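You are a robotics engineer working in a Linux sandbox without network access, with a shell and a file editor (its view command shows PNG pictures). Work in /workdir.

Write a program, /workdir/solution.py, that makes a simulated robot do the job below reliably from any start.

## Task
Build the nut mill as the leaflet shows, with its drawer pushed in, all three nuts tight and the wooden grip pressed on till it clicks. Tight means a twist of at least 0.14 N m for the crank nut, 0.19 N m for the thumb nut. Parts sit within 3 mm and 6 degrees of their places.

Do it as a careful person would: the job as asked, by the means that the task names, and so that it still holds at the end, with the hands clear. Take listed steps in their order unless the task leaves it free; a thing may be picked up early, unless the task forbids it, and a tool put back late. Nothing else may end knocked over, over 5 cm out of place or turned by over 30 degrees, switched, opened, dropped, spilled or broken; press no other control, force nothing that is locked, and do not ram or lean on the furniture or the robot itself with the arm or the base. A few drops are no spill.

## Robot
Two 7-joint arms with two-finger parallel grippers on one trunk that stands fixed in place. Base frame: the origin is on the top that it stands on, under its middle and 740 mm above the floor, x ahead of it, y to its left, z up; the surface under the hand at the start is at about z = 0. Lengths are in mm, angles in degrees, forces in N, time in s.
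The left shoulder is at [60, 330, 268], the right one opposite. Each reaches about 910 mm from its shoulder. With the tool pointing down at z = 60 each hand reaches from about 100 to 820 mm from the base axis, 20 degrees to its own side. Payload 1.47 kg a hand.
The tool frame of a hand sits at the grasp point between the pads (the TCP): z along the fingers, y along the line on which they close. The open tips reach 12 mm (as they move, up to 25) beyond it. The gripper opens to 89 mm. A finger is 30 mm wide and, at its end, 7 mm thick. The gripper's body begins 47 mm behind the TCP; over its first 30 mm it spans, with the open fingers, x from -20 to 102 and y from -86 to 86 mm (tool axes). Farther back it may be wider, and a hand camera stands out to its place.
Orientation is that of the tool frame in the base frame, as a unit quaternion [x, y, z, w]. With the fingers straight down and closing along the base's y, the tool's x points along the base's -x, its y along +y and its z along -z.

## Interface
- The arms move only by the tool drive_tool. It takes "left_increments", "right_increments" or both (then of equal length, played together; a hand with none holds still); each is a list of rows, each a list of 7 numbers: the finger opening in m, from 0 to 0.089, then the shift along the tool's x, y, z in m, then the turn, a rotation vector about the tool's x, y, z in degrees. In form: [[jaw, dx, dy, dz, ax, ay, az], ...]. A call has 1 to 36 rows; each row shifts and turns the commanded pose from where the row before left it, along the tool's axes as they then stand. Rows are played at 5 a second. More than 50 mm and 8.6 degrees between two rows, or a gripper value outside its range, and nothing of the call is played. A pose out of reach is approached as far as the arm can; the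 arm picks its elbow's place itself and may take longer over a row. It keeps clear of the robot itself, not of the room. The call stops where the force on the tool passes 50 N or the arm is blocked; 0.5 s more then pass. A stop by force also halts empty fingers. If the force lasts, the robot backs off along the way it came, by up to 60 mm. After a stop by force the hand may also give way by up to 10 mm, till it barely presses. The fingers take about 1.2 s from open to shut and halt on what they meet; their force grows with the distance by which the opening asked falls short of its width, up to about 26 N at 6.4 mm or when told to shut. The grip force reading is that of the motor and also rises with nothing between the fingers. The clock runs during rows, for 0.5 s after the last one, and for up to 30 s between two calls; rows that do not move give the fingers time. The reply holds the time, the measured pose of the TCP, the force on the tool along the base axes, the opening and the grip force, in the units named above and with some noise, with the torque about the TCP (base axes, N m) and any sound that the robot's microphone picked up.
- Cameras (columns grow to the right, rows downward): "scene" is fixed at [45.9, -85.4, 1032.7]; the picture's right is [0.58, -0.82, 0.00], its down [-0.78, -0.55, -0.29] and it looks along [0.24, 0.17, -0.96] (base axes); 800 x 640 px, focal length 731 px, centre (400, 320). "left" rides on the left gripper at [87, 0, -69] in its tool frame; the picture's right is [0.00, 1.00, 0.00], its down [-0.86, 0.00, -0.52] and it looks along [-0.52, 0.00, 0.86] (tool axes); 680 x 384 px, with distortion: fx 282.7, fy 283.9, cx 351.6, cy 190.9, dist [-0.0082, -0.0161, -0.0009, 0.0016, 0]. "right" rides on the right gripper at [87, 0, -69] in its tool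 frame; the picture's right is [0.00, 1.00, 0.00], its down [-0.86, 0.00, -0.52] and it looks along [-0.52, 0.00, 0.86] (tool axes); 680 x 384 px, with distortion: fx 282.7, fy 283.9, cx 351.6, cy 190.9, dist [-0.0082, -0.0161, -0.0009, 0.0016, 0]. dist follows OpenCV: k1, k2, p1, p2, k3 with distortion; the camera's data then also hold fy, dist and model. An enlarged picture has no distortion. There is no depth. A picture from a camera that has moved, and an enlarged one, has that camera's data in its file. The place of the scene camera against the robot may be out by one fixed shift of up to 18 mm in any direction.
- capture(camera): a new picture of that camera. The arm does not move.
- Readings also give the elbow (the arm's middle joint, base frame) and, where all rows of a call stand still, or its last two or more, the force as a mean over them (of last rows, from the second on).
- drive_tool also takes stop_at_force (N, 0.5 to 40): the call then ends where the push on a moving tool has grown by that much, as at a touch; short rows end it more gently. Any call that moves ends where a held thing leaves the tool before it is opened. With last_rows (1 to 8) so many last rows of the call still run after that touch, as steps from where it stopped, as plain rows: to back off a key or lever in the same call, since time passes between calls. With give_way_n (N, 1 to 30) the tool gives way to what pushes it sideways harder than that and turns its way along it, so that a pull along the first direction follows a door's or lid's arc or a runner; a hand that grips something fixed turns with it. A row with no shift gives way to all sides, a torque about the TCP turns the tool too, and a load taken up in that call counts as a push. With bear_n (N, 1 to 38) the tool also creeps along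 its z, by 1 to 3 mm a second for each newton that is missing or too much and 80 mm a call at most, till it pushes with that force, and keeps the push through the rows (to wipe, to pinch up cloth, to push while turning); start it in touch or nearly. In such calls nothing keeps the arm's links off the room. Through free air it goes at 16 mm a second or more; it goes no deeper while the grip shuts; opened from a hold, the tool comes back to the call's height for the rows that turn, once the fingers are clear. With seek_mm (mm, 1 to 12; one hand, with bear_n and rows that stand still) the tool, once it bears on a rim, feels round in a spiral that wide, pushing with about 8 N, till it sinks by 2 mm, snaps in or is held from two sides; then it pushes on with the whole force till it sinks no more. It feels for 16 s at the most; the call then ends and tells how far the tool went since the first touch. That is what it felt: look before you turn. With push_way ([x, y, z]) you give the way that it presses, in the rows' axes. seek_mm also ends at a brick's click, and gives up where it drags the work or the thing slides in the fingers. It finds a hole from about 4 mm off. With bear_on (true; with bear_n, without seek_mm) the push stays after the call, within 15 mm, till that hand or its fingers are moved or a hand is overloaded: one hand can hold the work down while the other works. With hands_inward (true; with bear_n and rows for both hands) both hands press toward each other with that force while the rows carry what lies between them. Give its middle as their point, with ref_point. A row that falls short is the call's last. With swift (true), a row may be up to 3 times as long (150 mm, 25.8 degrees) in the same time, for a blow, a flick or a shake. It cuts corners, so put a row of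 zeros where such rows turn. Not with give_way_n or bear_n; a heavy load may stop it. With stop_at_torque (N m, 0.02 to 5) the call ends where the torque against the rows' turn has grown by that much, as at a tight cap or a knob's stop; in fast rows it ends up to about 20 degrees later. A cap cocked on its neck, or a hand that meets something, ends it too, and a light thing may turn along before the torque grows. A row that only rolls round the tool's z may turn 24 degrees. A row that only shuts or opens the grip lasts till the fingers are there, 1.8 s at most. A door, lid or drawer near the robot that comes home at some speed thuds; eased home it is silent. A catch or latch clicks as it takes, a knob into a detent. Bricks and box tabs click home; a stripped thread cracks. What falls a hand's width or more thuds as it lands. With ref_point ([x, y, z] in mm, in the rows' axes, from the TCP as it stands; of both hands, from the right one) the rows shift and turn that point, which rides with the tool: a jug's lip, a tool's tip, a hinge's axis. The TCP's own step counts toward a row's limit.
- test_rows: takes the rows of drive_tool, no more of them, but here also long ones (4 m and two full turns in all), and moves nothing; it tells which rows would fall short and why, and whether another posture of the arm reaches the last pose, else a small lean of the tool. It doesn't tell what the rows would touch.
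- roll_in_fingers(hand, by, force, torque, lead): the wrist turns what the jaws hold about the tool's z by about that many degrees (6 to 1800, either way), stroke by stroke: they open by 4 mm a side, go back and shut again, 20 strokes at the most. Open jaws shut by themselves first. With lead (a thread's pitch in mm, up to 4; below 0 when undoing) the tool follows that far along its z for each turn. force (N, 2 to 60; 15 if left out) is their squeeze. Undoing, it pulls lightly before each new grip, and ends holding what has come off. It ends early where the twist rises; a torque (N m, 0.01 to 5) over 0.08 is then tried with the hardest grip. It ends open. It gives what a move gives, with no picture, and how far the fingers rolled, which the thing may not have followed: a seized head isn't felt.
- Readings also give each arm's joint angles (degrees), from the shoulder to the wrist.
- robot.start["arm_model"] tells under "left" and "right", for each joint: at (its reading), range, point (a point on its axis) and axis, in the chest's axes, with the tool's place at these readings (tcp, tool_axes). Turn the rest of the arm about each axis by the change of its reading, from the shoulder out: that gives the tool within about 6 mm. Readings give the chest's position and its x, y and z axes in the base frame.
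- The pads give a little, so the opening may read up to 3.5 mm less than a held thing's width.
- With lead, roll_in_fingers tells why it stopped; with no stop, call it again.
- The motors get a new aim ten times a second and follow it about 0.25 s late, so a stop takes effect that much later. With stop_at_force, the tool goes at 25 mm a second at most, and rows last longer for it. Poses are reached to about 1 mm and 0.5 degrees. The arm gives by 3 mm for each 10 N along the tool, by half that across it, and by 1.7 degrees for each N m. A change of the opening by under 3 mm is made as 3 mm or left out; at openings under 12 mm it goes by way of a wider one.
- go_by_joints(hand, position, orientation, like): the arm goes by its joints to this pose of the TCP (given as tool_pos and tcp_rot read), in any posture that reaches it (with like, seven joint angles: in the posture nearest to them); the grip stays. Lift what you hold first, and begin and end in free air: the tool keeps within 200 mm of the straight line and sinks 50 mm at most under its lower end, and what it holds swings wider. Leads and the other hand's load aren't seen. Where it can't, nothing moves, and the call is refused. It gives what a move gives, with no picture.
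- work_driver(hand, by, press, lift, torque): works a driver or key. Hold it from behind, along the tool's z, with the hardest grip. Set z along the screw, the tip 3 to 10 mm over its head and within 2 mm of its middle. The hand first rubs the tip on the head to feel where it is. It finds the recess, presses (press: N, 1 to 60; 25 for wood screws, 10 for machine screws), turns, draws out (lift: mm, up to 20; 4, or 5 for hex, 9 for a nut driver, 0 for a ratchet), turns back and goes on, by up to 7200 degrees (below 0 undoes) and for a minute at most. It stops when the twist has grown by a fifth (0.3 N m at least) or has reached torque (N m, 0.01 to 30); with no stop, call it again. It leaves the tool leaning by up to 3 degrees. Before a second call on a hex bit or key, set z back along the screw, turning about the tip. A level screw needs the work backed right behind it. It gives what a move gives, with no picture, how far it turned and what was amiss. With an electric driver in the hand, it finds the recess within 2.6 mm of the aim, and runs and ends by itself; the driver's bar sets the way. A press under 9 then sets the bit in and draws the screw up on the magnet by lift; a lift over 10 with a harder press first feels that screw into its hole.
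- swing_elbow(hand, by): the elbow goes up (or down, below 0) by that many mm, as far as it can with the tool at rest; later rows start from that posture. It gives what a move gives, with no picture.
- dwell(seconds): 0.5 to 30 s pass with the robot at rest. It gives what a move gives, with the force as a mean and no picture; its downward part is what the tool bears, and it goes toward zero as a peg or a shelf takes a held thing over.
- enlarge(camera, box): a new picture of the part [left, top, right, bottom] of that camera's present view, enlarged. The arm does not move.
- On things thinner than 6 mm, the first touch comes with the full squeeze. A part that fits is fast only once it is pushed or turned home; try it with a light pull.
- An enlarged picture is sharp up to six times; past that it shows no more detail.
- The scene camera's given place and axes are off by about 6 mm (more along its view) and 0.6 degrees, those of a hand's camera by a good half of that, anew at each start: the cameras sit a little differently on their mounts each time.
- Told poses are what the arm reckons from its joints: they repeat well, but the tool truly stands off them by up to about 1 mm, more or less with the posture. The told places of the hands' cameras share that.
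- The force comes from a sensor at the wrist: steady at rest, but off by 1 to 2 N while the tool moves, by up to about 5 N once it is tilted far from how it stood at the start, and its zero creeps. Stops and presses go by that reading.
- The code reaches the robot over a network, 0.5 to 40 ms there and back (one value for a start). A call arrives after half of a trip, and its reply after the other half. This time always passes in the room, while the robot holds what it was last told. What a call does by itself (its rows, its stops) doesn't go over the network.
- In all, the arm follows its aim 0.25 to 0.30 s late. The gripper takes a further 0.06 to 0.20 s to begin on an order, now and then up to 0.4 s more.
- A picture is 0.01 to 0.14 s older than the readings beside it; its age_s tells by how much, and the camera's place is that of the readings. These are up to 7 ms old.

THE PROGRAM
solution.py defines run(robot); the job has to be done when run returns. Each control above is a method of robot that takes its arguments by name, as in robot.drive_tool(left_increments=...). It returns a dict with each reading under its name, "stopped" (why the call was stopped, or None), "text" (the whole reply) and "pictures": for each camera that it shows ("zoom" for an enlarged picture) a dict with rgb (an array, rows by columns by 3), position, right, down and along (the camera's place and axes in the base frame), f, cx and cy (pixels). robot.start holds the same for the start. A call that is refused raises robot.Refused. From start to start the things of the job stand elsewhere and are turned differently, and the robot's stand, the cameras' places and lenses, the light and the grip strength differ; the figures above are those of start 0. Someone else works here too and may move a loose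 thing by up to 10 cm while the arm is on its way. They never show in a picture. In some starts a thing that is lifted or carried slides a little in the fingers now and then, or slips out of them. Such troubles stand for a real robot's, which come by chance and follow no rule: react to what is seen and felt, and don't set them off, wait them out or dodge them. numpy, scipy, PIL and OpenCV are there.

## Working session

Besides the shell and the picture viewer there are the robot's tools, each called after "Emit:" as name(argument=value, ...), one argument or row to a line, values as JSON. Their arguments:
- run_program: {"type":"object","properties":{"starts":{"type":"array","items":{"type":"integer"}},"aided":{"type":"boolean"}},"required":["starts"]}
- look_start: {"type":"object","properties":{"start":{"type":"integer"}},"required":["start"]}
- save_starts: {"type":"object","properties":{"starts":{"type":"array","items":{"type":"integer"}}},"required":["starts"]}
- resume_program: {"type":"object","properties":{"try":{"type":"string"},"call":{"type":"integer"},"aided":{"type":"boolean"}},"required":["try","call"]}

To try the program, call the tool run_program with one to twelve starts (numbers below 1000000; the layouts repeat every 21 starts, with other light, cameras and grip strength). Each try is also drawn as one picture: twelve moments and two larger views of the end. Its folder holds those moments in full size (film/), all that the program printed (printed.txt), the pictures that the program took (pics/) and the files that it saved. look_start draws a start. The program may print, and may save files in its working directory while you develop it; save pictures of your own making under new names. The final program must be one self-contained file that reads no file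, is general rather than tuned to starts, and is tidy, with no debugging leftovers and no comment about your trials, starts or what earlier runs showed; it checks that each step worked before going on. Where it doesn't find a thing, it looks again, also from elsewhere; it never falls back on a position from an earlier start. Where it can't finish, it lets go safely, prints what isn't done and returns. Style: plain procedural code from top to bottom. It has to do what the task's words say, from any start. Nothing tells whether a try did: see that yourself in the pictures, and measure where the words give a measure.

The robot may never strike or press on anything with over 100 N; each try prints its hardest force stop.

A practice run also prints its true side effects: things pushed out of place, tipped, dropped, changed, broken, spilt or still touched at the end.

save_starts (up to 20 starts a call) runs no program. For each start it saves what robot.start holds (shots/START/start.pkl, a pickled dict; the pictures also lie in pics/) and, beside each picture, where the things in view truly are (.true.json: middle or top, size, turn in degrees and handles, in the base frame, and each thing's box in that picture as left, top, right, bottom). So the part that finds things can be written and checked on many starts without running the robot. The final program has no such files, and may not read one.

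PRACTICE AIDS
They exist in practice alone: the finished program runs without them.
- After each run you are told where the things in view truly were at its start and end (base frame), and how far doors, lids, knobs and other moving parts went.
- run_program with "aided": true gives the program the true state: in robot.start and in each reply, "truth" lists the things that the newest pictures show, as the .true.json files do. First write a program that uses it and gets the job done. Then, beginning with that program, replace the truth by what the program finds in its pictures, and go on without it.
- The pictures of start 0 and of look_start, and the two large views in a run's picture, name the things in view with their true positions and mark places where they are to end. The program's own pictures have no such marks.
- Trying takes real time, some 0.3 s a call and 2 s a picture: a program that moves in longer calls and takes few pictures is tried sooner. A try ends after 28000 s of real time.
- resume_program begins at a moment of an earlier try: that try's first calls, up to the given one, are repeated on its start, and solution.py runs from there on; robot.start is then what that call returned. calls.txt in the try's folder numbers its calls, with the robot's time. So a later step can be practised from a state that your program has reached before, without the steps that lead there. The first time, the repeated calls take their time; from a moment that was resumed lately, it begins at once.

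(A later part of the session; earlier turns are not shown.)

```bash
cd /workdir; cat src/60_handling.py
```

```text
# ---------------------------------------------------------------------------------------------
# Taking and setting down
# ---------------------------------------------------------------------------------------------

# How an upright part is held: the spots, the height of the finger tips there, its width between
# the pads, and the headings of the tool in the part's axes.
ANY_WAY = tuple(range(0, 360, 15))
MIDDLE = ((0, 0),)
HOLDS = {
    'drawer': (((0, -18.5),), 14, 54, (90, 270)),
    'ring': (MIDDLE, 10.5, 48, ANY_WAY),
    'shaft': (MIDDLE, 72, 10, ANY_WAY),
    'hopper': (MIDDLE, 37, 84.5, ANY_WAY),
    'spacer': (MIDDLE, 46, 20, ANY_WAY),
    'bar': (MIDDLE, 1.5, 24, (0, 180)),
    'thumb nut': (MIDDLE, 4, 26, ANY_WAY),
    'bush': (MIDDLE, 2, 24, ANY_WAY),
    'collar': (MIDDLE, 3, 28, ANY_WAY),
    'crank': (((28, 0), (42, 0), (56, 0)), 2, 20, (0, 180)),
    'crank nut': (MIDDLE, 4, 22, ANY_WAY),
    'grip': (MIDDLE, 19, 26, ANY_WAY),
}
# Further holds, which only serve to move a part: the crank's pin and the drawer's rear half.
SPARE_HOLDS = {'crank': (((CRANK_THROW, 0),), 14, 8, (60, 90, 120, 240, 270, 300)), 'drawer': (((0, 10), (0, 36)), 14, 54, (90, 270))}
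PITCHES = (0, 15, -15, 30, -30, -37, 45, 60)
# The hopper is held aslant, so that the shaft passes beside the palm.
BUILD_PITCH = {'hopper': 35}


def gape_for(name, hold):
    """The opening in which the fingers go round the part, for a pose of the tool in the part's axes."""
    x, y, z = carry(inverse(hold), surface(shape_of(name))).T
    return min(2 * np.abs(y[(np.abs(x) < 17) & (z < 26)]).max(initial=4) + 9, WIDEST)


def holding_pose(spot, width, heading, pitch, shy=0):
    """The tool's pose with its lowest finger corner level with the spot, and its pads above it or shy of it."""
    axes, tip = tool_axes(heading, pitch), finger_reach(width)
    pad = axes @ (-8 * np.clip(pitch / 30, -1, 1), 0, tip - 6) + spin((0, 0, heading)) @ (shy * np.sign(pitch), 0, 0)
    corner = axes @ (-15.5 * np.sign(pitch), 0, tip)
    return pose_at(np.subtract(spot, (pad[0], pad[1], corner[2])), axes)


def upright_holds(name, pitch):
    """Tool poses, in the part's axes, that hold it as it stands."""
    spots, tips, width, headings = HOLDS[kind_of(name)]
    return [holding_pose((*spot, tips), width, heading, pitch) for spot in spots for heading in headings]


def holds_on(work, name, pitch, makeshift):
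    """Tool poses, in the part's axes, that hold it as it rests now: the usual ones, or makeshifts for a tight spot."""
    pose, form, kind = pose_of(work, name), shape_of(name), kind_of(name)
    spots, tips, width, headings = SPARE_HOLDS.get(kind, HOLDS[kind]) if makeshift else HOLDS[kind]
    floor, turn = carry(pose, surface(form))[:, 2].min(), yaw_of(pose)
    if tilt_of(pose) < 30:
        spots = [(x, y, min(tips, 1.5) if makeshift and tips < 5 else tips) for x, y in spots]
        pose, turn = np.eye(4), 0
    elif tilt_of(pose) > 150:
        spots = [middle_of(form, pose) - 9 * UP]
    elif headings is ANY_WAY:
        spots, turn = carry(pose, [(0, 0, min(tips + more, form['high'][2] - 3)) for more in (6, 12)]) - 9 * UP, bearing(pose[:3, 2])
        headings = (0, 180)
        if makeshift and form['high'][2] < 70:
            spots, headings = [middle_of(form, pose) - 9 * UP], (90, 270)
    else:
        spots = []
    floor = floor + 1.5 if tilt_of(pose) else 0
    return [inverse(pose) @ holding_pose((x, y, max(floor, z)), width, turn + heading, pitch, shy)
            for x, y, z in spots for heading in headings for shy in ((0, 6, 12) if makeshift and abs(pitch) > 20 else (0,))]


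def approach(work, hand, name, holds, suits):
    """Brings the open hand above the part, for the best of the holds that suits; gives that hold."""
    pose, cloud = pose_of(work, name), obstacles(work, [name])
    top = extent(shape_of(name), pose)[1][2]

    def height(hold):
        return top + 25 - extent(hand_shape(gape_for(name, hold)), pose @ hold)[0][2]

    def cost(hold):
        return awkwardness(work, hand, pose @ hold, gape_for(name, hold), cloud, height(hold)) + (180 - tilt_of(pose @ hold)) / 12

    for hold in islice(filter(suits, ranked(holds, cost)), 10):
        park(work, other_hand(hand))
        work['jaw'][hand] = gape_for(name, hold)
        if travel(work, hand, shifted(pose @ hold, height(hold) * UP), [pose @ hold]):
            return hold
    return None


def take(work, hand, name, pitches, suits, makeshift=False):
    """Picks the part up in a hold that suits, if the hand can."""
    for _ in range(3):
        holds = [hold for pitch in pitches for hold in holds_on(work, name, pitch, makeshift)]
        hold, expected = approach(work, hand, name, holds, suits), pose_of(work, name)
        if hold is None:
            return False
        expect(work, hand, name, 7, 7.5)
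        goal = pose_of(work, name) @ hold
        if angle_between(goal[:3, 0], (expected @ hold)[:3, 0]) < 20 and \
                fits(work, hand, goal, work['jaw'][hand], obstacles(work, [name])):
            break
    else:
        return False
    settle(work, hand, shifted(goal, (tool_pose(work, hand)[2, 3] - goal[2, 3] - 18) * UP), 0.5)
    short = push_to(work, hand, goal, 4)
    if short > 3:
        raise RuntimeError(f'something is in the way of the fingers at the {name}')
    settle(work, hand, shifted(goal, max(short, 0) * UP), 0.4)
    work['things'][name] = {'hand': hand, 'in hand': inverse(tool_pose(work, hand)) @ pose_of(work, name), 'doubt': 0}
    work['things'][name]['in hand'][1, 3] = inverse(hold)[1, 3]
    set_jaw(work, hand, 0)
    show(work, hand, 'gripped ' + name)
    note_held(work, hand, name)
    foot = extent(shape_of(name), pose_of(work, name))[0][2]
    rise(work, hand, np.max(around(obstacles(work), pose_of(work, name)[:3, 3], 12)[:, 2] - foot + 8, initial=35))
    return True


def let_go(work, hand, name, pose):
    """Opens the fingers and lifts them clear of the part, which is to stay at that pose."""
    work['things'][name] = {'pose': pose, 'doubt': 2}
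    set_jaw(work, hand, opening_of(work, hand) + 9)
    tips = extent(hand_shape(work['jaw'][hand]), tool_pose(work, hand))[0][2]
    rise(work, hand, max(extent(shape_of(name), pose)[1][2] + 25 - tips, 25))


def gap_map(work, cloud):
    """The level distance from each cell of the table to the cloud or the table's bounds."""
    low, high = work['table']
    free = np.ones(((high - low) / CELL).astype(int) + 1, np.uint8)
    free[[0, -1]] = free[:, [0, -1]] = 0
    free[cell_of(work, free, cloud)] = 0
    return cv2.distanceTransform(free, cv2.DIST_L2, 5) * CELL


def cell_of(work, grid, points):
    index = ((points[..., :2] - work['table'][0]) / CELL + 0.5).astype(int).clip(0, np.subtract(grid.shape, 1))
    return index[..., 0], index[..., 1]


def free_places(work, hand, name):
    """Places where the part may be left for the builder, the best first."""
    cloud = np.vstack([obstacles(work, [name]), work['kept free']])
    cells, form = level_cells(*work['table']), shape_of(name)
    room, tall = (gap_map(work, some)[cell_of(work, cells[..., 0], cells)] for some in (cloud, cloud[cloud[:, 2] > 100]))
    room -= np.linalg.norm((form['high'] - form['low'])[:2]) / 2
    reach = {arm: np.linalg.norm(cells[..., :2] - work['shoulder'][arm][:2], axis=-1) for arm in HANDS}
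    cost = (np.linalg.norm(cells - pose_of(work, name)[:3, 3], axis=-1) / 10 + 2 * (40 - room).clip(0) + (110 - tall).clip(0)
            + (260 - np.minimum(*reach.values())).clip(0) + (np.maximum(reach[hand], reach[work['builder']]) - 560).clip(0) / 2
            + (190 - cells[..., 0]).clip(0))
    cost[room < 14] = np.inf
    places = []
    while len(places) < 8 and np.isfinite(cost.min()):
        places.append(cells[np.unravel_index(cost.argmin(), cost.shape)])
        cost[np.linalg.norm(cells - places[-1], axis=-1) < 50] = np.inf
    return places


def stances_for(name, hold):
    """The rotations in which a part can be set down from that hold, the nearest to upright first."""
    form, hand = shape_of(name), hand_shape(gape_for(name, hold))
    turns = [np.eye(3)]
    if kind_of(name) in (*ROUND, 'shaft'):
        across = units(hold[:3, 1] * (1, 1, 0) if abs(hold[2, 1]) < 0.7 else np.cross(hold[:3, 2], UP))
        turns += [spin(across * side * LYING_TILT.get(kind_of(name), 90)) for side in (-1, 1)]
    return [axes for axes in turns if extent(hand, resting(form, axes) @ hold)[0][2] > -2]


def set_down(work, hand, name, suits=lambda hold: True):
    """Leaves the held part on the table, where the builder can take it in a hold that suits."""
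    form, cloud, hold = shape_of(name), obstacles(work), hold_on(work, name)
    wanted = [other for other in upright_holds(name, BUILD_PITCH.get(name, 0))[::-1] if suits(other)]

    def cost(pose):
        easy = tilt_of(pose) > 30 or any(awkwardness(work, work['builder'], pose @ other, gape_for(name, other), cloud) < 3
                                         for other in wanted)
        return awkwardness(work, hand, shifted(pose @ hold, 3 * UP), gape_for(name, hold), cloud, 40) + (0 if easy else 5)

    for axes in stances_for(name, hold):
        for place in free_places(work, hand, name):
            for pose in ranked([resting(form, spin((0, 0, yaw)) @ axes, place) for yaw in range(0, 360, 30)], cost)[:2]:
                if travel(work, hand, shifted(pose @ hold, 30 * UP), [pose @ hold]):
                    has_slid(work, hand, name)
                    goal = pose @ hold_on(work, name)
                    go_straight(work, hand, shifted(goal, 20 * UP))
                    short = push_to(work, hand, shifted(goal, -4 * UP), 3) - 4
                    show(work, hand, 'set down %s short %.1f' % (name, short))
                    if short < 5:
                        return let_go(work, hand, name, pose)
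                    rise(work, hand, 40)
                    break
    raise RuntimeError(f'there is no place to set the {name} down')


def move_aside(work, name, suits=lambda hold: True, waiting=()):
    """Moves a part to a free place, with either hand, and first its neighbours if they are in the way."""
    fallen = tilt_of(pose_of(work, name)) > 30
    for _ in range(8):
        for upright, makeshift in ((True, False), (False, False), (False, True)) if fallen else ((True, False), (True, True)):
            def settable(hold):
                return any(axes[2, 2] > 0.9 or not upright for axes in stances_for(name, hold))

            for hand in (work['builder'], other_hand(work['builder'])):
                if take(work, hand, name, PITCHES, settable, makeshift):
                    return set_down(work, hand, name, suits)
        skin = carry(pose_of(work, name), surface(shape_of(name)))
        gaps = {other: distance_to(shape_of(other), carry(inverse(pose_of(work, other)), skin)).min()
                for other in loose_parts(work) if other not in (name, *waiting)}
        if min(gaps.values(), default=np.inf) < 50 and len(waiting) < 2:
            move_aside(work, min(gaps, key=gaps.get), waiting=(name, *waiting))
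        else:
            # The heights of unknown things are upper bounds; the fingers feel their way where they are lowered.
            near = np.linalg.norm(work['clutter'][:, :2] - skin[:, :2].mean(0), axis=1) < 120
            work['clutter'][near, 2] = work['clutter'][near, 2] / 2 - 6
    raise RuntimeError(f'no hand can take the {name}')


def fetch(work, name, suits):
    """Gets the part into the builder's hand, in a hold that suits."""
    for _ in range(4):
        if name not in work['things']:
            # It may lie hidden under a part that leans on it.
            for other in loose_parts(work):
                if 8 < tilt_of(pose_of(work, other)) < 30:
                    move_aside(work, other)
            raise RuntimeError(f'the {name} is not to be seen')
        if held_by(work, work['builder']) == name:
            return
        upright = tilt_of(pose_of(work, name)) < 30
        pitches = (BUILD_PITCH.get(name, 0),) if upright else (-30, -15, 0, 45) if name == 'grip' else ()
        if take(work, work['builder'], name, pitches, suits):
            return
        move_aside(work, name, suits)
    raise RuntimeError(f'the {name} cannot be taken as it has to be held')
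```

```bash
cd /workdir; cat src/45_routes.py
```

```text
# ---------------------------------------------------------------------------------------------
# The arms' postures
# ---------------------------------------------------------------------------------------------

# From shoulder to elbow, wrist and grasp point, each in the axes of its own link.
UPPER_ARM, FOREARM, HAND = np.array([(52.5, 0, 293), (-77.5, 0, 342.5), (-76, 0, 246.8)])
# Balls (x, y, z, radius) that fill the left elbow and forearm, in the forearm's axes.
BALLS = np.array([(0, 0, 0, 58), (0, 50, 0, 52), (0, 95, 0, 48), (-55, 70, 60, 52), (-77, 20, 130, 52),
                  (-77, 0, 200, 52), (-77, 0, 270, 68), (-77, 0, 342, 68)], float)
ACROSS = np.array([0, 1.0, 0])


def side_of(hand):
    return 1 if hand == 'left' else -1


def other_hand(hand):
    return HANDS[hand == 'left']


def spins(axis, angles):
    return Rotation.from_rotvec(np.outer(angles, axis), degrees=True).as_matrix()


def units(vectors):
    return vectors / np.linalg.norm(vectors, axis=-1, keepdims=True)


def angle_of(sine, cosine):
    return np.degrees(np.arctan2(sine, cosine))


def joints_of(work, hand):
    return np.array(work['readings'][hand + '_joint angles'])


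def arm_at(work, hand, postures):
    """The tool's poses and the arm's balls for rows of joint angles."""
    turns = list(map(spins, [-side_of(hand) * UP, ACROSS] * 4, np.transpose(postures)))
    upper = turns[0] @ turns[1] @ turns[2]
    fore = upper @ turns[3]
    wrist = fore @ turns[4] @ turns[5]
    elbows, tools = work['shoulder'][hand] + upper @ UPPER_ARM, np.tile(np.eye(4), (len(upper), 1, 1))
    tools[:, :3, :3], tools[:, :3, 3] = wrist @ turns[6] * (-1, -1, 1), elbows + fore @ FOREARM + wrist @ HAND
    balls = np.tile(BALLS * (1, side_of(hand), 1, 1), (len(upper), 1, 1))
    balls[..., :3] = elbows[:, None] + balls[..., :3] @ fore.transpose(0, 2, 1)
    return tools, balls


def postures_for(work, hand, pose):
    """Rows of joint angles that take the tool to the pose, and how far each tips the elbow aside."""
    upper_length, fore_length = np.linalg.norm([UPPER_ARM, FOREARM], axis=1)
    out, axes = pose[:3, 3] - work['shoulder'][hand], pose[:3, :3] * (-1, -1, 1)
    roll = wrap(angle_of(*(np.cross(UP, out) @ axes)[:2]) + np.arange(0, 360, 5))
    wrist = axes @ spins(UP, -roll)
    way = out - wrist @ HAND
    span = np.linalg.norm(way, axis=1)
    able = (span > 100) & (span < upper_length + fore_length - 12)
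    span, way = span.clip(100, upper_length + fore_length - 12), units(way)
    at_wrist = np.arccos((span ** 2 + fore_length ** 2 - upper_length ** 2) / (2 * span * fore_length))
    at_shoulder = np.arccos((span ** 2 + upper_length ** 2 - fore_length ** 2) / (2 * span * upper_length))
    dip = at_wrist - np.arctan(FOREARM[0] / FOREARM[2])
    bend = np.degrees(dip + at_shoulder + np.arctan(UPPER_ARM[0] / UPPER_ARM[2]))
    # The elbow has to stand so that the forearm is square to the wrist's hinge.
    top = units(UP - way[:, 2:] * way)
    aside = np.cross(top, way)
    along, above, beside = ((wrist[:, :, 1] * axis).sum(1) for axis in (way, top, aside))
    cosine = along / np.tan(dip) / np.hypot(above, beside)
    swivel = np.arctan2(beside, above) - np.sign(beside) * np.arccos(cosine.clip(-1, 1))
    raised = np.cos(swivel)[:, None] * top + np.sin(swivel)[:, None] * aside
    hinge, forward = np.cross(raised, way), np.cos(dip)[:, None] * way - np.sin(dip)[:, None] * raised
    fore = np.stack([np.cross(hinge, forward), hinge, forward], -1)
    upper, last = fore @ spins(ACROSS, -bend), fore.transpose(0, 2, 1) @ wrist
    ahead = np.where(upper[:, 2, 0] > 0, -1, 1)
    postures = np.c_[angle_of(ahead * upper[:, 1, 2], ahead * upper[:, 0, 2]),
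                     ahead * np.degrees(np.arccos(upper[:, 2, 2].clip(-1, 1))),
                     angle_of(ahead * upper[:, 2, 1], -ahead * upper[:, 2, 0]), bend,
                     angle_of(-last[:, 0, 1], last[:, 1, 1]), angle_of(-last[:, 2, 0], last[:, 2, 2]), roll]
    postures[:, ::2] *= -side_of(hand)
    able &= np.abs(cosine) < 1
    return postures[able], np.degrees(swivel[able])


def wall_room(work, low, high):
    """How far boxes with those corners stay from the walls."""
    (_, right), (back, left) = work['table']
    return np.minimum.reduce([back - high[..., 0], left - high[..., 1], low[..., 1] - right])


def arm_room(work, balls):
    """For each posture, how far its balls stay from the walls and the mast."""
    centres, radii = balls[..., :3], balls[..., 3:]
    mast = np.linalg.norm(centres[..., :2], axis=-1) - radii[..., 0] - 55
    return np.minimum(wall_room(work, centres - radii, centres + radii), mast).min(1)


def good_postures(work, hand, pose, like=None):
    """The joint angles that will do for the pose, each with its strain, the best first."""
    postures, swivel = postures_for(work, hand, pose)
    if not len(postures):
        return []
    low, high = work['ranges'][hand].T
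    slack, room = np.minimum(postures - low, high - postures).min(1), arm_room(work, arm_at(work, hand, postures)[1])
    strain = ((swivel / 25) ** 2 + (postures[:, 2] / 70) ** 2 + (postures[:, 4] / 100) ** 2 + (postures[:, 6] / 130) ** 4
              + (1 - slack / 15).clip(0) ** 2 + (1.6 - room / 55).clip(0) ** 2)
    able = (slack > 3) & (room > 8) & (np.abs(swivel) < 60) & (np.abs(postures[:, 4]) < 100)
    order = np.argsort(strain if like is None else strain + (((postures - like) / 20) ** 2).sum(1))
    return [(postures[i], strain[i]) for i in order if able[i]]


def best_posture(work, hand, pose, like=None):
    return next(iter(good_postures(work, hand, pose, like)), (None, np.inf))


def followed(work, hand, joints, poses):
    """The postures that the arm takes, from the given one on, when its tool is led through the poses."""
    postures, starts = [joints], [arm_at(work, hand, [joints])[0][0], *poses]
    for start, end in zip(starts, poses):
        for step in between(start, end, 25, 12):
            tools = np.vstack([arm_at(work, hand, joints + np.eye(8, 7, -1) / 100)[0], [step]])
            changes = np.c_[tools[1:, :3, 3] - tools[0, :3, 3], spin_of(tools[1:, :3, :3] @ tools[0, :3, :3].T)]
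            joints = joints + np.linalg.pinv(changes[:7].T) @ changes[7] / 100
        postures.append(joints)
    return np.array(postures)


def wall_gaps(work, hand, joints, poses):
    """The room that the arm has in the given posture and at each of the poses that it is led through."""
    return arm_room(work, arm_at(work, hand, followed(work, hand, joints, poses))[1])


# ---------------------------------------------------------------------------------------------
# Room to move
# ---------------------------------------------------------------------------------------------

ROOMY = 25
# About how far the hand goes for a degree of each joint.
LEVERS = np.array([8, 6, 4, 5, 4, 4, 1.5])


def around(cloud, place, reach):
    return cloud[(np.abs(cloud[:, 0] - place[0]) < reach) & (np.abs(cloud[:, 1] - place[1]) < reach)]


def room_round(form, pose, cloud):
    """How far the shape is from the cloud, up to ROOMY."""
    (low, high), (x, y, z, doubt) = extent(form, pose), cloud.T
    reach = doubt + ROOMY
    near = cloud[(z + reach > low[2]) & (x + reach > low[0]) & (x - reach < high[0]) & (y + reach > low[1]) & (y - reach < high[1])]
    points, reach = carry(inverse(pose), near[:, :3]), near[:, 3:] + ROOMY
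    inside = ((points + reach > form['low']) & (points - reach < form['high'])).all(1)
    return np.min(distance_to(form, points[inside]) - near[inside, 3], initial=ROOMY)


def hand_room(work, pose, opening, cloud, load=None):
    """How far a hand and its load (a shape and its pose in the tool) stay from cloud, walls and table."""
    form = hand_shape(opening)
    low, high = extent(form, pose)
    room = min(room_round(form, pose, cloud), 6 * low[2], wall_room(work, low, high) - 5)
    return min(room, room_round(load[0], pose @ load[1], cloud)) if load else room


def forearm_room(work, hand, balls, cloud):
    """How far the balls of one posture stay from the cloud, the arm's own base left aside."""
    tall = cloud[cloud[:, 2] + cloud[:, 3] > (balls[:, 2] - balls[:, 3]).min() - ROOMY]
    tall = tall[np.linalg.norm(tall[:, :2] - work['shoulder'][hand][:2], axis=1) > 70]
    gaps = cdist(balls[:, :3], tall[:, :3]) - balls[:, 3:] - tall[:, 3]
    return min(np.min(gaps, initial=ROOMY), arm_room(work, balls[None])[0])


def shoulder_balls(work, hand, joints):
    across = spin(-side_of(hand) * joints[0] * UP) @ ACROSS
    return np.c_[work['shoulder'][hand] + np.outer((-60, 0, 60), across), np.full(3, 62)]


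def upper_arm(work, hand):
    """Balls (x, y, z, radius) that fill an arm from its shoulder to its elbow, as it stands."""
    return np.linspace((*work['shoulder'][hand], 110), (*work['readings'][hand + '_elbow'], 68), 4)


def awkwardness(work, hand, pose, opening, cloud, height=0, load=None):
    """How ill a pose suits the hand, coming straight down to it from that height; infinite if it won't do."""
    joints, strain = best_posture(work, hand, pose)
    if np.isinf(strain):
        return np.inf
    room = forearm_room(work, hand, arm_at(work, hand, [joints])[1][0], cloud)
    cloud = np.vstack([around(cloud, pose[:3, 3], 400), shoulder_balls(work, hand, joints), upper_arm(work, other_hand(hand))])
    for z in spread(0, height, 18):
        room = min(room, hand_room(work, shifted(pose, z * UP), opening, cloud, load))
        if room < 1:
            return np.inf
    return 12 / room + strain


def fits(work, hand, pose, opening, cloud, height=0, load=None):
    return np.isfinite(awkwardness(work, hand, pose, opening, cloud, height, load))


def ranked(options, cost):
    """The options of finite cost, the cheapest first."""
    costs = [cost(option) for option in options]
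    return [options[i] for i in np.argsort(costs, kind='stable') if np.isfinite(costs[i])]


def load_of(work, hand):
    name = held_by(work, hand)
    return name and (shape_of(name), work['things'][name]['in hand'])


def arm_cloud(work, hand):
    """Points (x, y, z, radius) that stand for an arm and its hand as they are."""
    balls = arm_at(work, hand, [joints_of(work, hand)])[1][0]
    skin = carry(tool_pose(work, hand), surface(hand_shape(opening_of(work, hand)))[::3])
    return np.vstack([upper_arm(work, hand), balls + (0, 0, 0, 10), np.c_[skin, np.full(len(skin), 3)]])


def plain_routes(work, hand, first, last):
    """Lists of postures that lead from one posture to another: straight, and ever higher up, across and down."""
    start, goal = arm_at(work, hand, [first, last])[0]

    def raised(pose, joints, height):
        return [best_posture(work, hand, shifted(pose, (height - pose[2, 3]) * UP), joints)[0]] if height > pose[2, 3] + 5 else []

    lower, higher = sorted((start[2, 3], goal[2, 3]))
    if gap_between(start, goal) < 70 or lower > 160:
        yield [first, last]
    for height in (max(higher, 160), max(higher, 160) + 40, 250, 290, 330):
        route = [first, *raised(start, first, height), *raised(goal, last, height), last]
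        if all(joints is not None for joints in route):
            yield route


def winding_route(work, hand, first, last, is_open):
    """Feels for a route from both of its ends, straight up at first and then at random, till the two meet."""
    trees, dice = ([[first]], [[last]]), np.random.default_rng(0)
    for turn in range(360):
        near, far = trees[::(-1) ** turn]
        branch = near[-1] if turn < 12 else near[dice.integers(len(near))]
        pose = arm_at(work, hand, branch[-1:])[0][0]
        x, y, z, yaw = (0, 0, 30, 0) if turn < 12 else dice.uniform((-150, -150, -20, -70), (150, 150, 120, 70)) * dice.uniform(0.2, 1)
        pose = pose_at(pose[:3, 3] + (x, y, z), spin((0, 0, yaw)) @ pose[:3, :3])
        joints = best_posture(work, hand, pose, branch[-1])[0] if pose[2, 3] < 380 else None
        if joints is not None and is_open([branch[-1], joints]):
            near.append([*branch, joints])
            other = min(far, key=lambda route: np.abs(route[-1] - joints) @ LEVERS)
            if is_open([joints, other[-1]]):
                return (near[-1] + other[::-1])[::(-1) ** turn]
    return None


def steps_through(stops, rates):
    """Postures on the way through the stops, so close that the change of the joints times the rates is under 1."""
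    return np.vstack([np.linspace(a, b, int(np.abs(b - a) @ rates) + 2)[1:] for a, b in zip(stops, stops[1:])])


def find_route(work, hand, goal, onward):
    """Postures that lead through free air from the present one to the goal, and let the tool go onward; or None."""
    load, first = load_of(work, hand), joints_of(work, hand)
    cloud = np.vstack([obstacles(work), arm_cloud(work, other_hand(hand))])
    opening = max(opening_of(work, hand), work['jaw'][hand])
    postures = good_postures(work, hand, goal, best_posture(work, hand, onward[0])[0] if len(onward) else None)
    last = next((joints for joints, _ in postures[:8] if wall_gaps(work, hand, joints, onward).min() > 8), None)

    def room(pose, balls):
        return min(hand_room(work, pose, opening, cloud, load), forearm_room(work, hand, balls, cloud))

    def free(pose, balls):
        """Away from the route's ends, the hand has to stay high and keep more room."""
        height = min(end[2, 3] - 15 + max(gap_between(pose, end) - 50, 0) for end, _ in ends)
        need = min(min(gap - 1, 6) + gap_between(pose, end) / 10 for end, gap in ends)
        return pose[2, 3] > min(height, 125) and room(pose, balls) >= min(need, 12)

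    def is_open(route):
        poses, balls = arm_at(work, hand, steps_through(route, LEVERS / 22))
        return all(map(free, poses[3::6], balls[3::6])) and all(map(free, poses, balls))

    if last is None:
        return None
    ends = [(pose, room(pose, balls)) for pose, balls in zip(*arm_at(work, hand, [first, last]))]
    if ends[1][1] < -3:
        return None
    return next(filter(is_open, plain_routes(work, hand, first, last)), None) or winding_route(work, hand, first, last, is_open)


def take_posture(work, hand, joints):
    """Moves the arm's joints to those angles; tells whether the robot would."""
    pose = arm_at(work, hand, [joints])[0][0]
    try:
        reply = call(work, 'go_by_joints', hand=hand, position=pose[:3, 3].tolist(), like=joints.tolist(),
                     orientation=Rotation.from_matrix(pose[:3, :3]).as_quat().tolist())
    except work['robot'].Refused as refusal:
        log('   refused', hand, P(pose), joints, str(refusal)[:140])
        return False
    if reply['stopped']:
        raise RuntimeError(f'the {hand} hand was {reply["stopped"]}')
    return True


def take_route(work, hand, route):
    """Moves the arm through the postures; tells whether the robot would go all the way."""
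    return all([take_posture(work, hand, joints) for joints in steps_through(leg, LEVERS / 650)][-1] for leg in zip(route, route[1:]))


def edge_away(work, hand):
    """Moves the tool a little up and, if there is room, away from the robot's own body."""
    pose, cloud = tool_pose(work, hand), obstacles(work)
    away = min((pose[:2, 3] - place[:2] for place in (*work['shoulder'].values(), UP)), key=np.linalg.norm)
    goal = shifted(pose, (*25 * units(away), 30))
    roomy = hand_room(work, goal, opening_of(work, hand), cloud, load_of(work, hand)) > 5
    push_to(work, hand, goal if roomy else shifted(pose, 30 * UP), 10)


def travel(work, hand, goal, onward=()):
    """Takes the hand to the goal if there is a way; tells whether it is there and can go on through the onward poses."""
    for last_try in (False, True):
        route = find_route(work, hand, goal, onward)
        if route is None:
            log('   no route', hand, P(goal))
            return False
        if take_route(work, hand, route):
            break
        if last_try or tool_pose(work, hand)[2, 3] > 200 or np.abs(joints_of(work, hand) - route[0]).max() > 1:
            return False
        edge_away(work, hand)
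    if not held_by(work, hand) and abs(opening_of(work, hand) - work['jaw'][hand]) > 2:
        set_jaw(work, hand, work['jaw'][hand])
    rows = rows_through(work, hand, onward)
    return not rows or 'every row is in reach' in call(work, 'test_rows', **{hand + '_increments': rows})['text']


def station(hand, x, y, heading, pitch):
    """A tool pose high over the table for the left hand, or its mirror image for the right one."""
    return pose_at((x, side_of(hand) * y, 300), tool_axes(side_of(hand) * heading, pitch))


def park(work, hand):
    """Takes the hand up and out of the other one's way."""
    for x, y, heading in ((320, 560, 40), (390, 330, 0), (350, 300, 0)):
        goal = station(hand, x, y, heading, 0)
        miss = inverse(tool_pose(work, hand)) @ goal
        if np.linalg.norm(miss[:3, 3]) < 5 and np.linalg.norm(spin_of(miss[:3, :3])) < 5 or travel(work, hand, goal):
            return
    raise RuntimeError(f'there is no way back for the {hand} hand')
```

```bash
cd /workdir; cat src/70_siting.py
```

```text
# ---------------------------------------------------------------------------------------------
# Giving the mill room: it is dragged by its posts till every step can be done on it
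# ---------------------------------------------------------------------------------------------

PLINTH = block(-80, 80, -65, 65, 0, 6)
RUNWAY = block(-47, 47, -178, -65, 0, 6)
DRAWER_WAY = (flat_pose(0, -114, 12.5), flat_pose(0, -59, 12.5))
TRAIL = 120
# How the helper's fingers go round the crank's pin, and over and under its grip: height, pitch,
# rolls, how far the grasp point stays before the pin, and opening.
FORKS = {'pin': (189.5, 80, (0,), 6, 26), 'grip': (181.5, 90, (-90, 90), 13, 66)}


def drag_outcome(side, vector):
    """How the mill moves, in its own axes, when a post is dragged: it trails like a cart."""
    post, back, poses = np.array([side * POST_X, 0.0, 0]), np.array([-side, 0.0, 0]), []
    for _ in range(10):
        trailing, post = post + TRAIL * back, post + vector / 10
        back = (trailing - post) / np.linalg.norm(trailing - post)
        poses.append(flat_pose(*(post + POST_X * back)[:2], 0, bearing(-side * back)))
    return poses[4::5]


DRAGS = [(side, vector, drag_outcome(side, vector)) for side in (-1, 1) for angle in (0, 45, -45, 100, -100)
         for vector in [spin((0, 0, angle)) @ (side * 45, 0, 0)]]


def border_of(area):
    return frame(area['low'][0], area['high'][0], area['low'][1], area['high'][1], 0)[::4, :3]


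def pushing_poses(y):
    """Tool poses, in the mill's axes, with the edge of the shut fingers toward the drawer's knob."""
    return [holding_pose((0, y, 21), 0, heading, 0) for heading in (90, 270)]


def forks(work, part, crank, cloud):
    """The poses, each after its cost, in which the helper's fingers stand on both sides of that part of the crank."""
    helper, pin, (z, pitch, rolls, back, opening) = other_hand(work['builder']), carry(crank, (CRANK_THROW, 0, 0)), FORKS[part]
    shoulder, options = work['shoulder'][helper], []
    for aside, roll in product((0, -15, 15, -30, 30), rolls):
        heading = yaw_of(crank) + 180 + aside
        if abs(wrap(heading - bearing(pin - shoulder))) < 55:
            pose = pose_at((*pin[:2], z), tool_axes(heading, pitch)) @ flat_pose(0, 0, -back, roll)
            folded = max(240 - np.linalg.norm((carry(pose, (0, 0, -300)) - shoulder)[:2]), 0)
            cost = max(awkwardness(work, helper, pose @ pose_at((0, 0, out)), opening, cloud) for out in (0, -50))
            options.append((cost + folded / 40 + abs(aside) / 40, pose))
    return ranked(options, lambda option: option[0])


def fork_cost(work, part, crank, cloud):
    return min((cost for cost, _ in forks(work, part, crank, cloud)), default=np.inf)


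def drawer_hold_suits(work, mill, hold, cloud):
    return all(fits(work, work['builder'], mill @ pose @ hold, gape_for('drawer', hold), cloud, 50) for pose in DRAWER_WAY)


def hands_can_work(work, mill, cloud):
    """Whether the hands have the room and the reach for the drawer and the nuts with the mill at that pose."""
    hand = work['builder']
    nuts = [[mill @ holding_pose((x, 0, 138), 26, heading, 0) for heading in range(0, 360, 45)] for x in (-POST_X, POST_X)]
    return (any(drawer_hold_suits(work, mill, hold, cloud) for hold in upright_holds('drawer', 0))
            and any(fits(work, hand, mill @ pose, 0, cloud, 50) for pose in pushing_poses(-140))
            and all(hand_room(work, pose, 35, cloud) > 4 for poses in nuts for pose in poses)
            and all(any(awkwardness(work, hand, pose, 35, cloud) < 4 for pose in poses) for poses in nuts)
            and any(fork_cost(work, 'pin', mill @ turned((0, 0, yaw)), cloud) < 5 for yaw in range(0, 360, 30)))


def plan_drags(work):
    """The fewest drags that give the mill room, as a list of indices into DRAGS."""
    loose = loose_parts(work)
    cloud = obstacles(work, ['body', *loose])
    low, middle, high = (gap_map(work, cloud[cloud[:, 2] >= z]) for z in (0, 125, 210))
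    centres = np.array([middle_of(shape_of(name), pose_of(work, name)) for name in loose])
    sizes = np.array([np.linalg.norm((shape_of(name)['high'] - shape_of(name)['low'])[:2]) / 2.4 for name in loose])
    posts = np.array([(-POST_X, 0, 0), (POST_X, 0, 0)])

    def spots(mills, points):
        return np.einsum('nij,kj->nki', mills[:, :3, :3], points) + mills[:, None, :3, 3]

    def gap(grid, mills, points):
        return grid[cell_of(work, grid, spots(mills, points))].min(1)

    def reach(mills, hand, points):
        return np.linalg.norm((spots(mills, points) - work['shoulder'][hand])[..., :2], axis=-1)

    def swept(mills, area):
        local = np.einsum('nji,nkj->nki', mills[:, :2, :2], centres[:, :2] - mills[:, None, :2, 3])
        beyond = np.maximum(area['low'][:2] - local, local - area['high'][:2])
        return np.linalg.norm(beyond.clip(0), axis=-1) < sizes + 15

    def roomy(mills, spare):
        near = reach(mills, work['builder'], posts)
        return ((gap(low, mills, border_of(RUNWAY)) > 4 + spare) & (gap(high, mills, posts) > 116 + spare)
                & (near.min(1) > 255 + spare) & (near.max(1) < 610 - spare)
                & (reach(mills, other_hand(work['builder']), posts).mean(1) < 940 - spare))

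    mills, plans, cleared = pose_of(work, 'body')[None], [[]], np.zeros((1, len(loose)), bool)
    best, least, seen = None, np.inf, set()
    while len(mills) and len(plans[0]) < min(least, 12):
        costs = len(plans[0]) + 1.5 * (cleared | swept(mills, RUNWAY)).sum(1) * bool(plans[0])
        costs[~roomy(mills, 14 if plans[0] else 0)] = np.inf
        for i in np.argsort(costs)[:12]:
            if costs[i] < least and hands_can_work(work, mills[i], cloud):
                best, least = plans[i], costs[i]
        onward, room = [], np.minimum(gap(low, mills, border_of(PLINTH)) - 1, 16)
        for number, (side, _, (half, whole)) in enumerate(DRAGS):
            post, ends = posts[[(side + 1) // 2]], mills @ whole
            able = (gap(low, mills @ half, border_of(PLINTH)) >= room) & (gap(low, ends, border_of(PLINTH)) >= room)
            for at in (mills, ends):
                able &= (gap(middle, at, post) > 55) & (np.abs(reach(at, work['builder'], post)[:, 0] - 440) < 240)
            more = cleared | swept(mills @ half, PLINTH) | swept(ends, PLINTH)
            onward += [(more[i].sum(), ends[i], plans[i] + [number], more[i]) for i in np.flatnonzero(able)]
        fresh = []
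        for _, mill, plan, more in sorted(onward, key=lambda option: option[0]):
            key = (round(mill[0, 3] / 18), round(mill[1, 3] / 18), round(yaw_of(mill) / 12))
            if key not in seen:
                seen.add(key)
                fresh.append((mill, plan, more))
        mills, plans, cleared = np.array([f[0] for f in fresh]), [f[1] for f in fresh], np.array([f[2] for f in fresh])
    if best is None:
        raise RuntimeError('there is no place to work on the mill')
    return best


def drag(work, side, vector):
    hand, mill = work['builder'], pose_of(work, 'body')
    cloud, others, way = obstacles(work), obstacles(work, ['body']), mill[:3, :3] @ vector
    holds = [holding_pose((side * POST_X, 0, 80), 8, bearing(vector) + heading, 0) for heading in ANY_WAY]

    def cost(hold):
        return (awkwardness(work, hand, mill @ hold, 22, cloud, 80) + awkwardness(work, hand, shifted(mill @ hold, way), 22, others, 80)
                + 3 * abs(hold[:3, 0] @ vector) / np.linalg.norm(vector))

    work['jaw'][hand] = 22
    for hold in ranked(holds, cost)[:5]:
        if travel(work, hand, shifted(mill @ hold, 85 * UP), [mill @ hold, shifted(mill @ hold, way)]):
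            break
    else:
        raise RuntimeError('the post cannot be reached')
    expect(work, hand, 'body', 6, 5)
    mill = pose_of(work, 'body')
    settle(work, hand, shifted(mill @ hold, 70 * UP), 0.5)
    if push_to(work, hand, mill @ hold, 6) > 3:
        raise RuntimeError('something is in the way of the fingers at the post')
    set_jaw(work, hand, 0)
    short = push_to(work, hand, shifted(mill @ hold, way), 32)
    show(work, hand, 'dragged %.1f' % short)
    set_jaw(work, hand, 22)
    rise(work, hand, 100)
    note_pose(work, 'body', mill @ drag_outcome(side, vector * (1 - short / np.linalg.norm(vector)))[-1], 5)
    expect(work, hand, 'body', 18, 15)


def in_the_way(work, area, margin):
    """The loose parts within the margin of some points of the table."""
    gaps = gap_map(work, area)
    return [name for name in loose_parts(work)
            if gaps[cell_of(work, gaps, carry(pose_of(work, name), surface(shape_of(name))))].min() < margin]


def site_mill(work):
    """Drags the mill to where it has room, and clears the drawer's way into it."""
    for _ in range(40):
        plan, mills = plan_drags(work), [pose_of(work, 'body')]
        for number in plan:
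            mills += [mills[-1] @ pose for pose in DRAGS[number][2]]
        area = np.vstack([carry(mill, surface(shape([PLINTH]))) for mill in mills[1:]] + [carry(mills[-1], surface(shape([RUNWAY])))])
        work['kept free'] = np.c_[area, np.zeros(len(area))]
        blockers = [name for name in in_the_way(work, area, 14 if plan else 6) if plan or name != 'drawer']
        log('   plan', plan, 'to', P(mills[-1]), 'blockers', blockers)
        if blockers:
            move_aside(work, blockers[0])
        elif plan:
            park(work, other_hand(work['builder']))
            drag(work, *DRAGS[plan[0]][:2])
        else:
            return
    raise RuntimeError('the mill does not get to where it has room')
```

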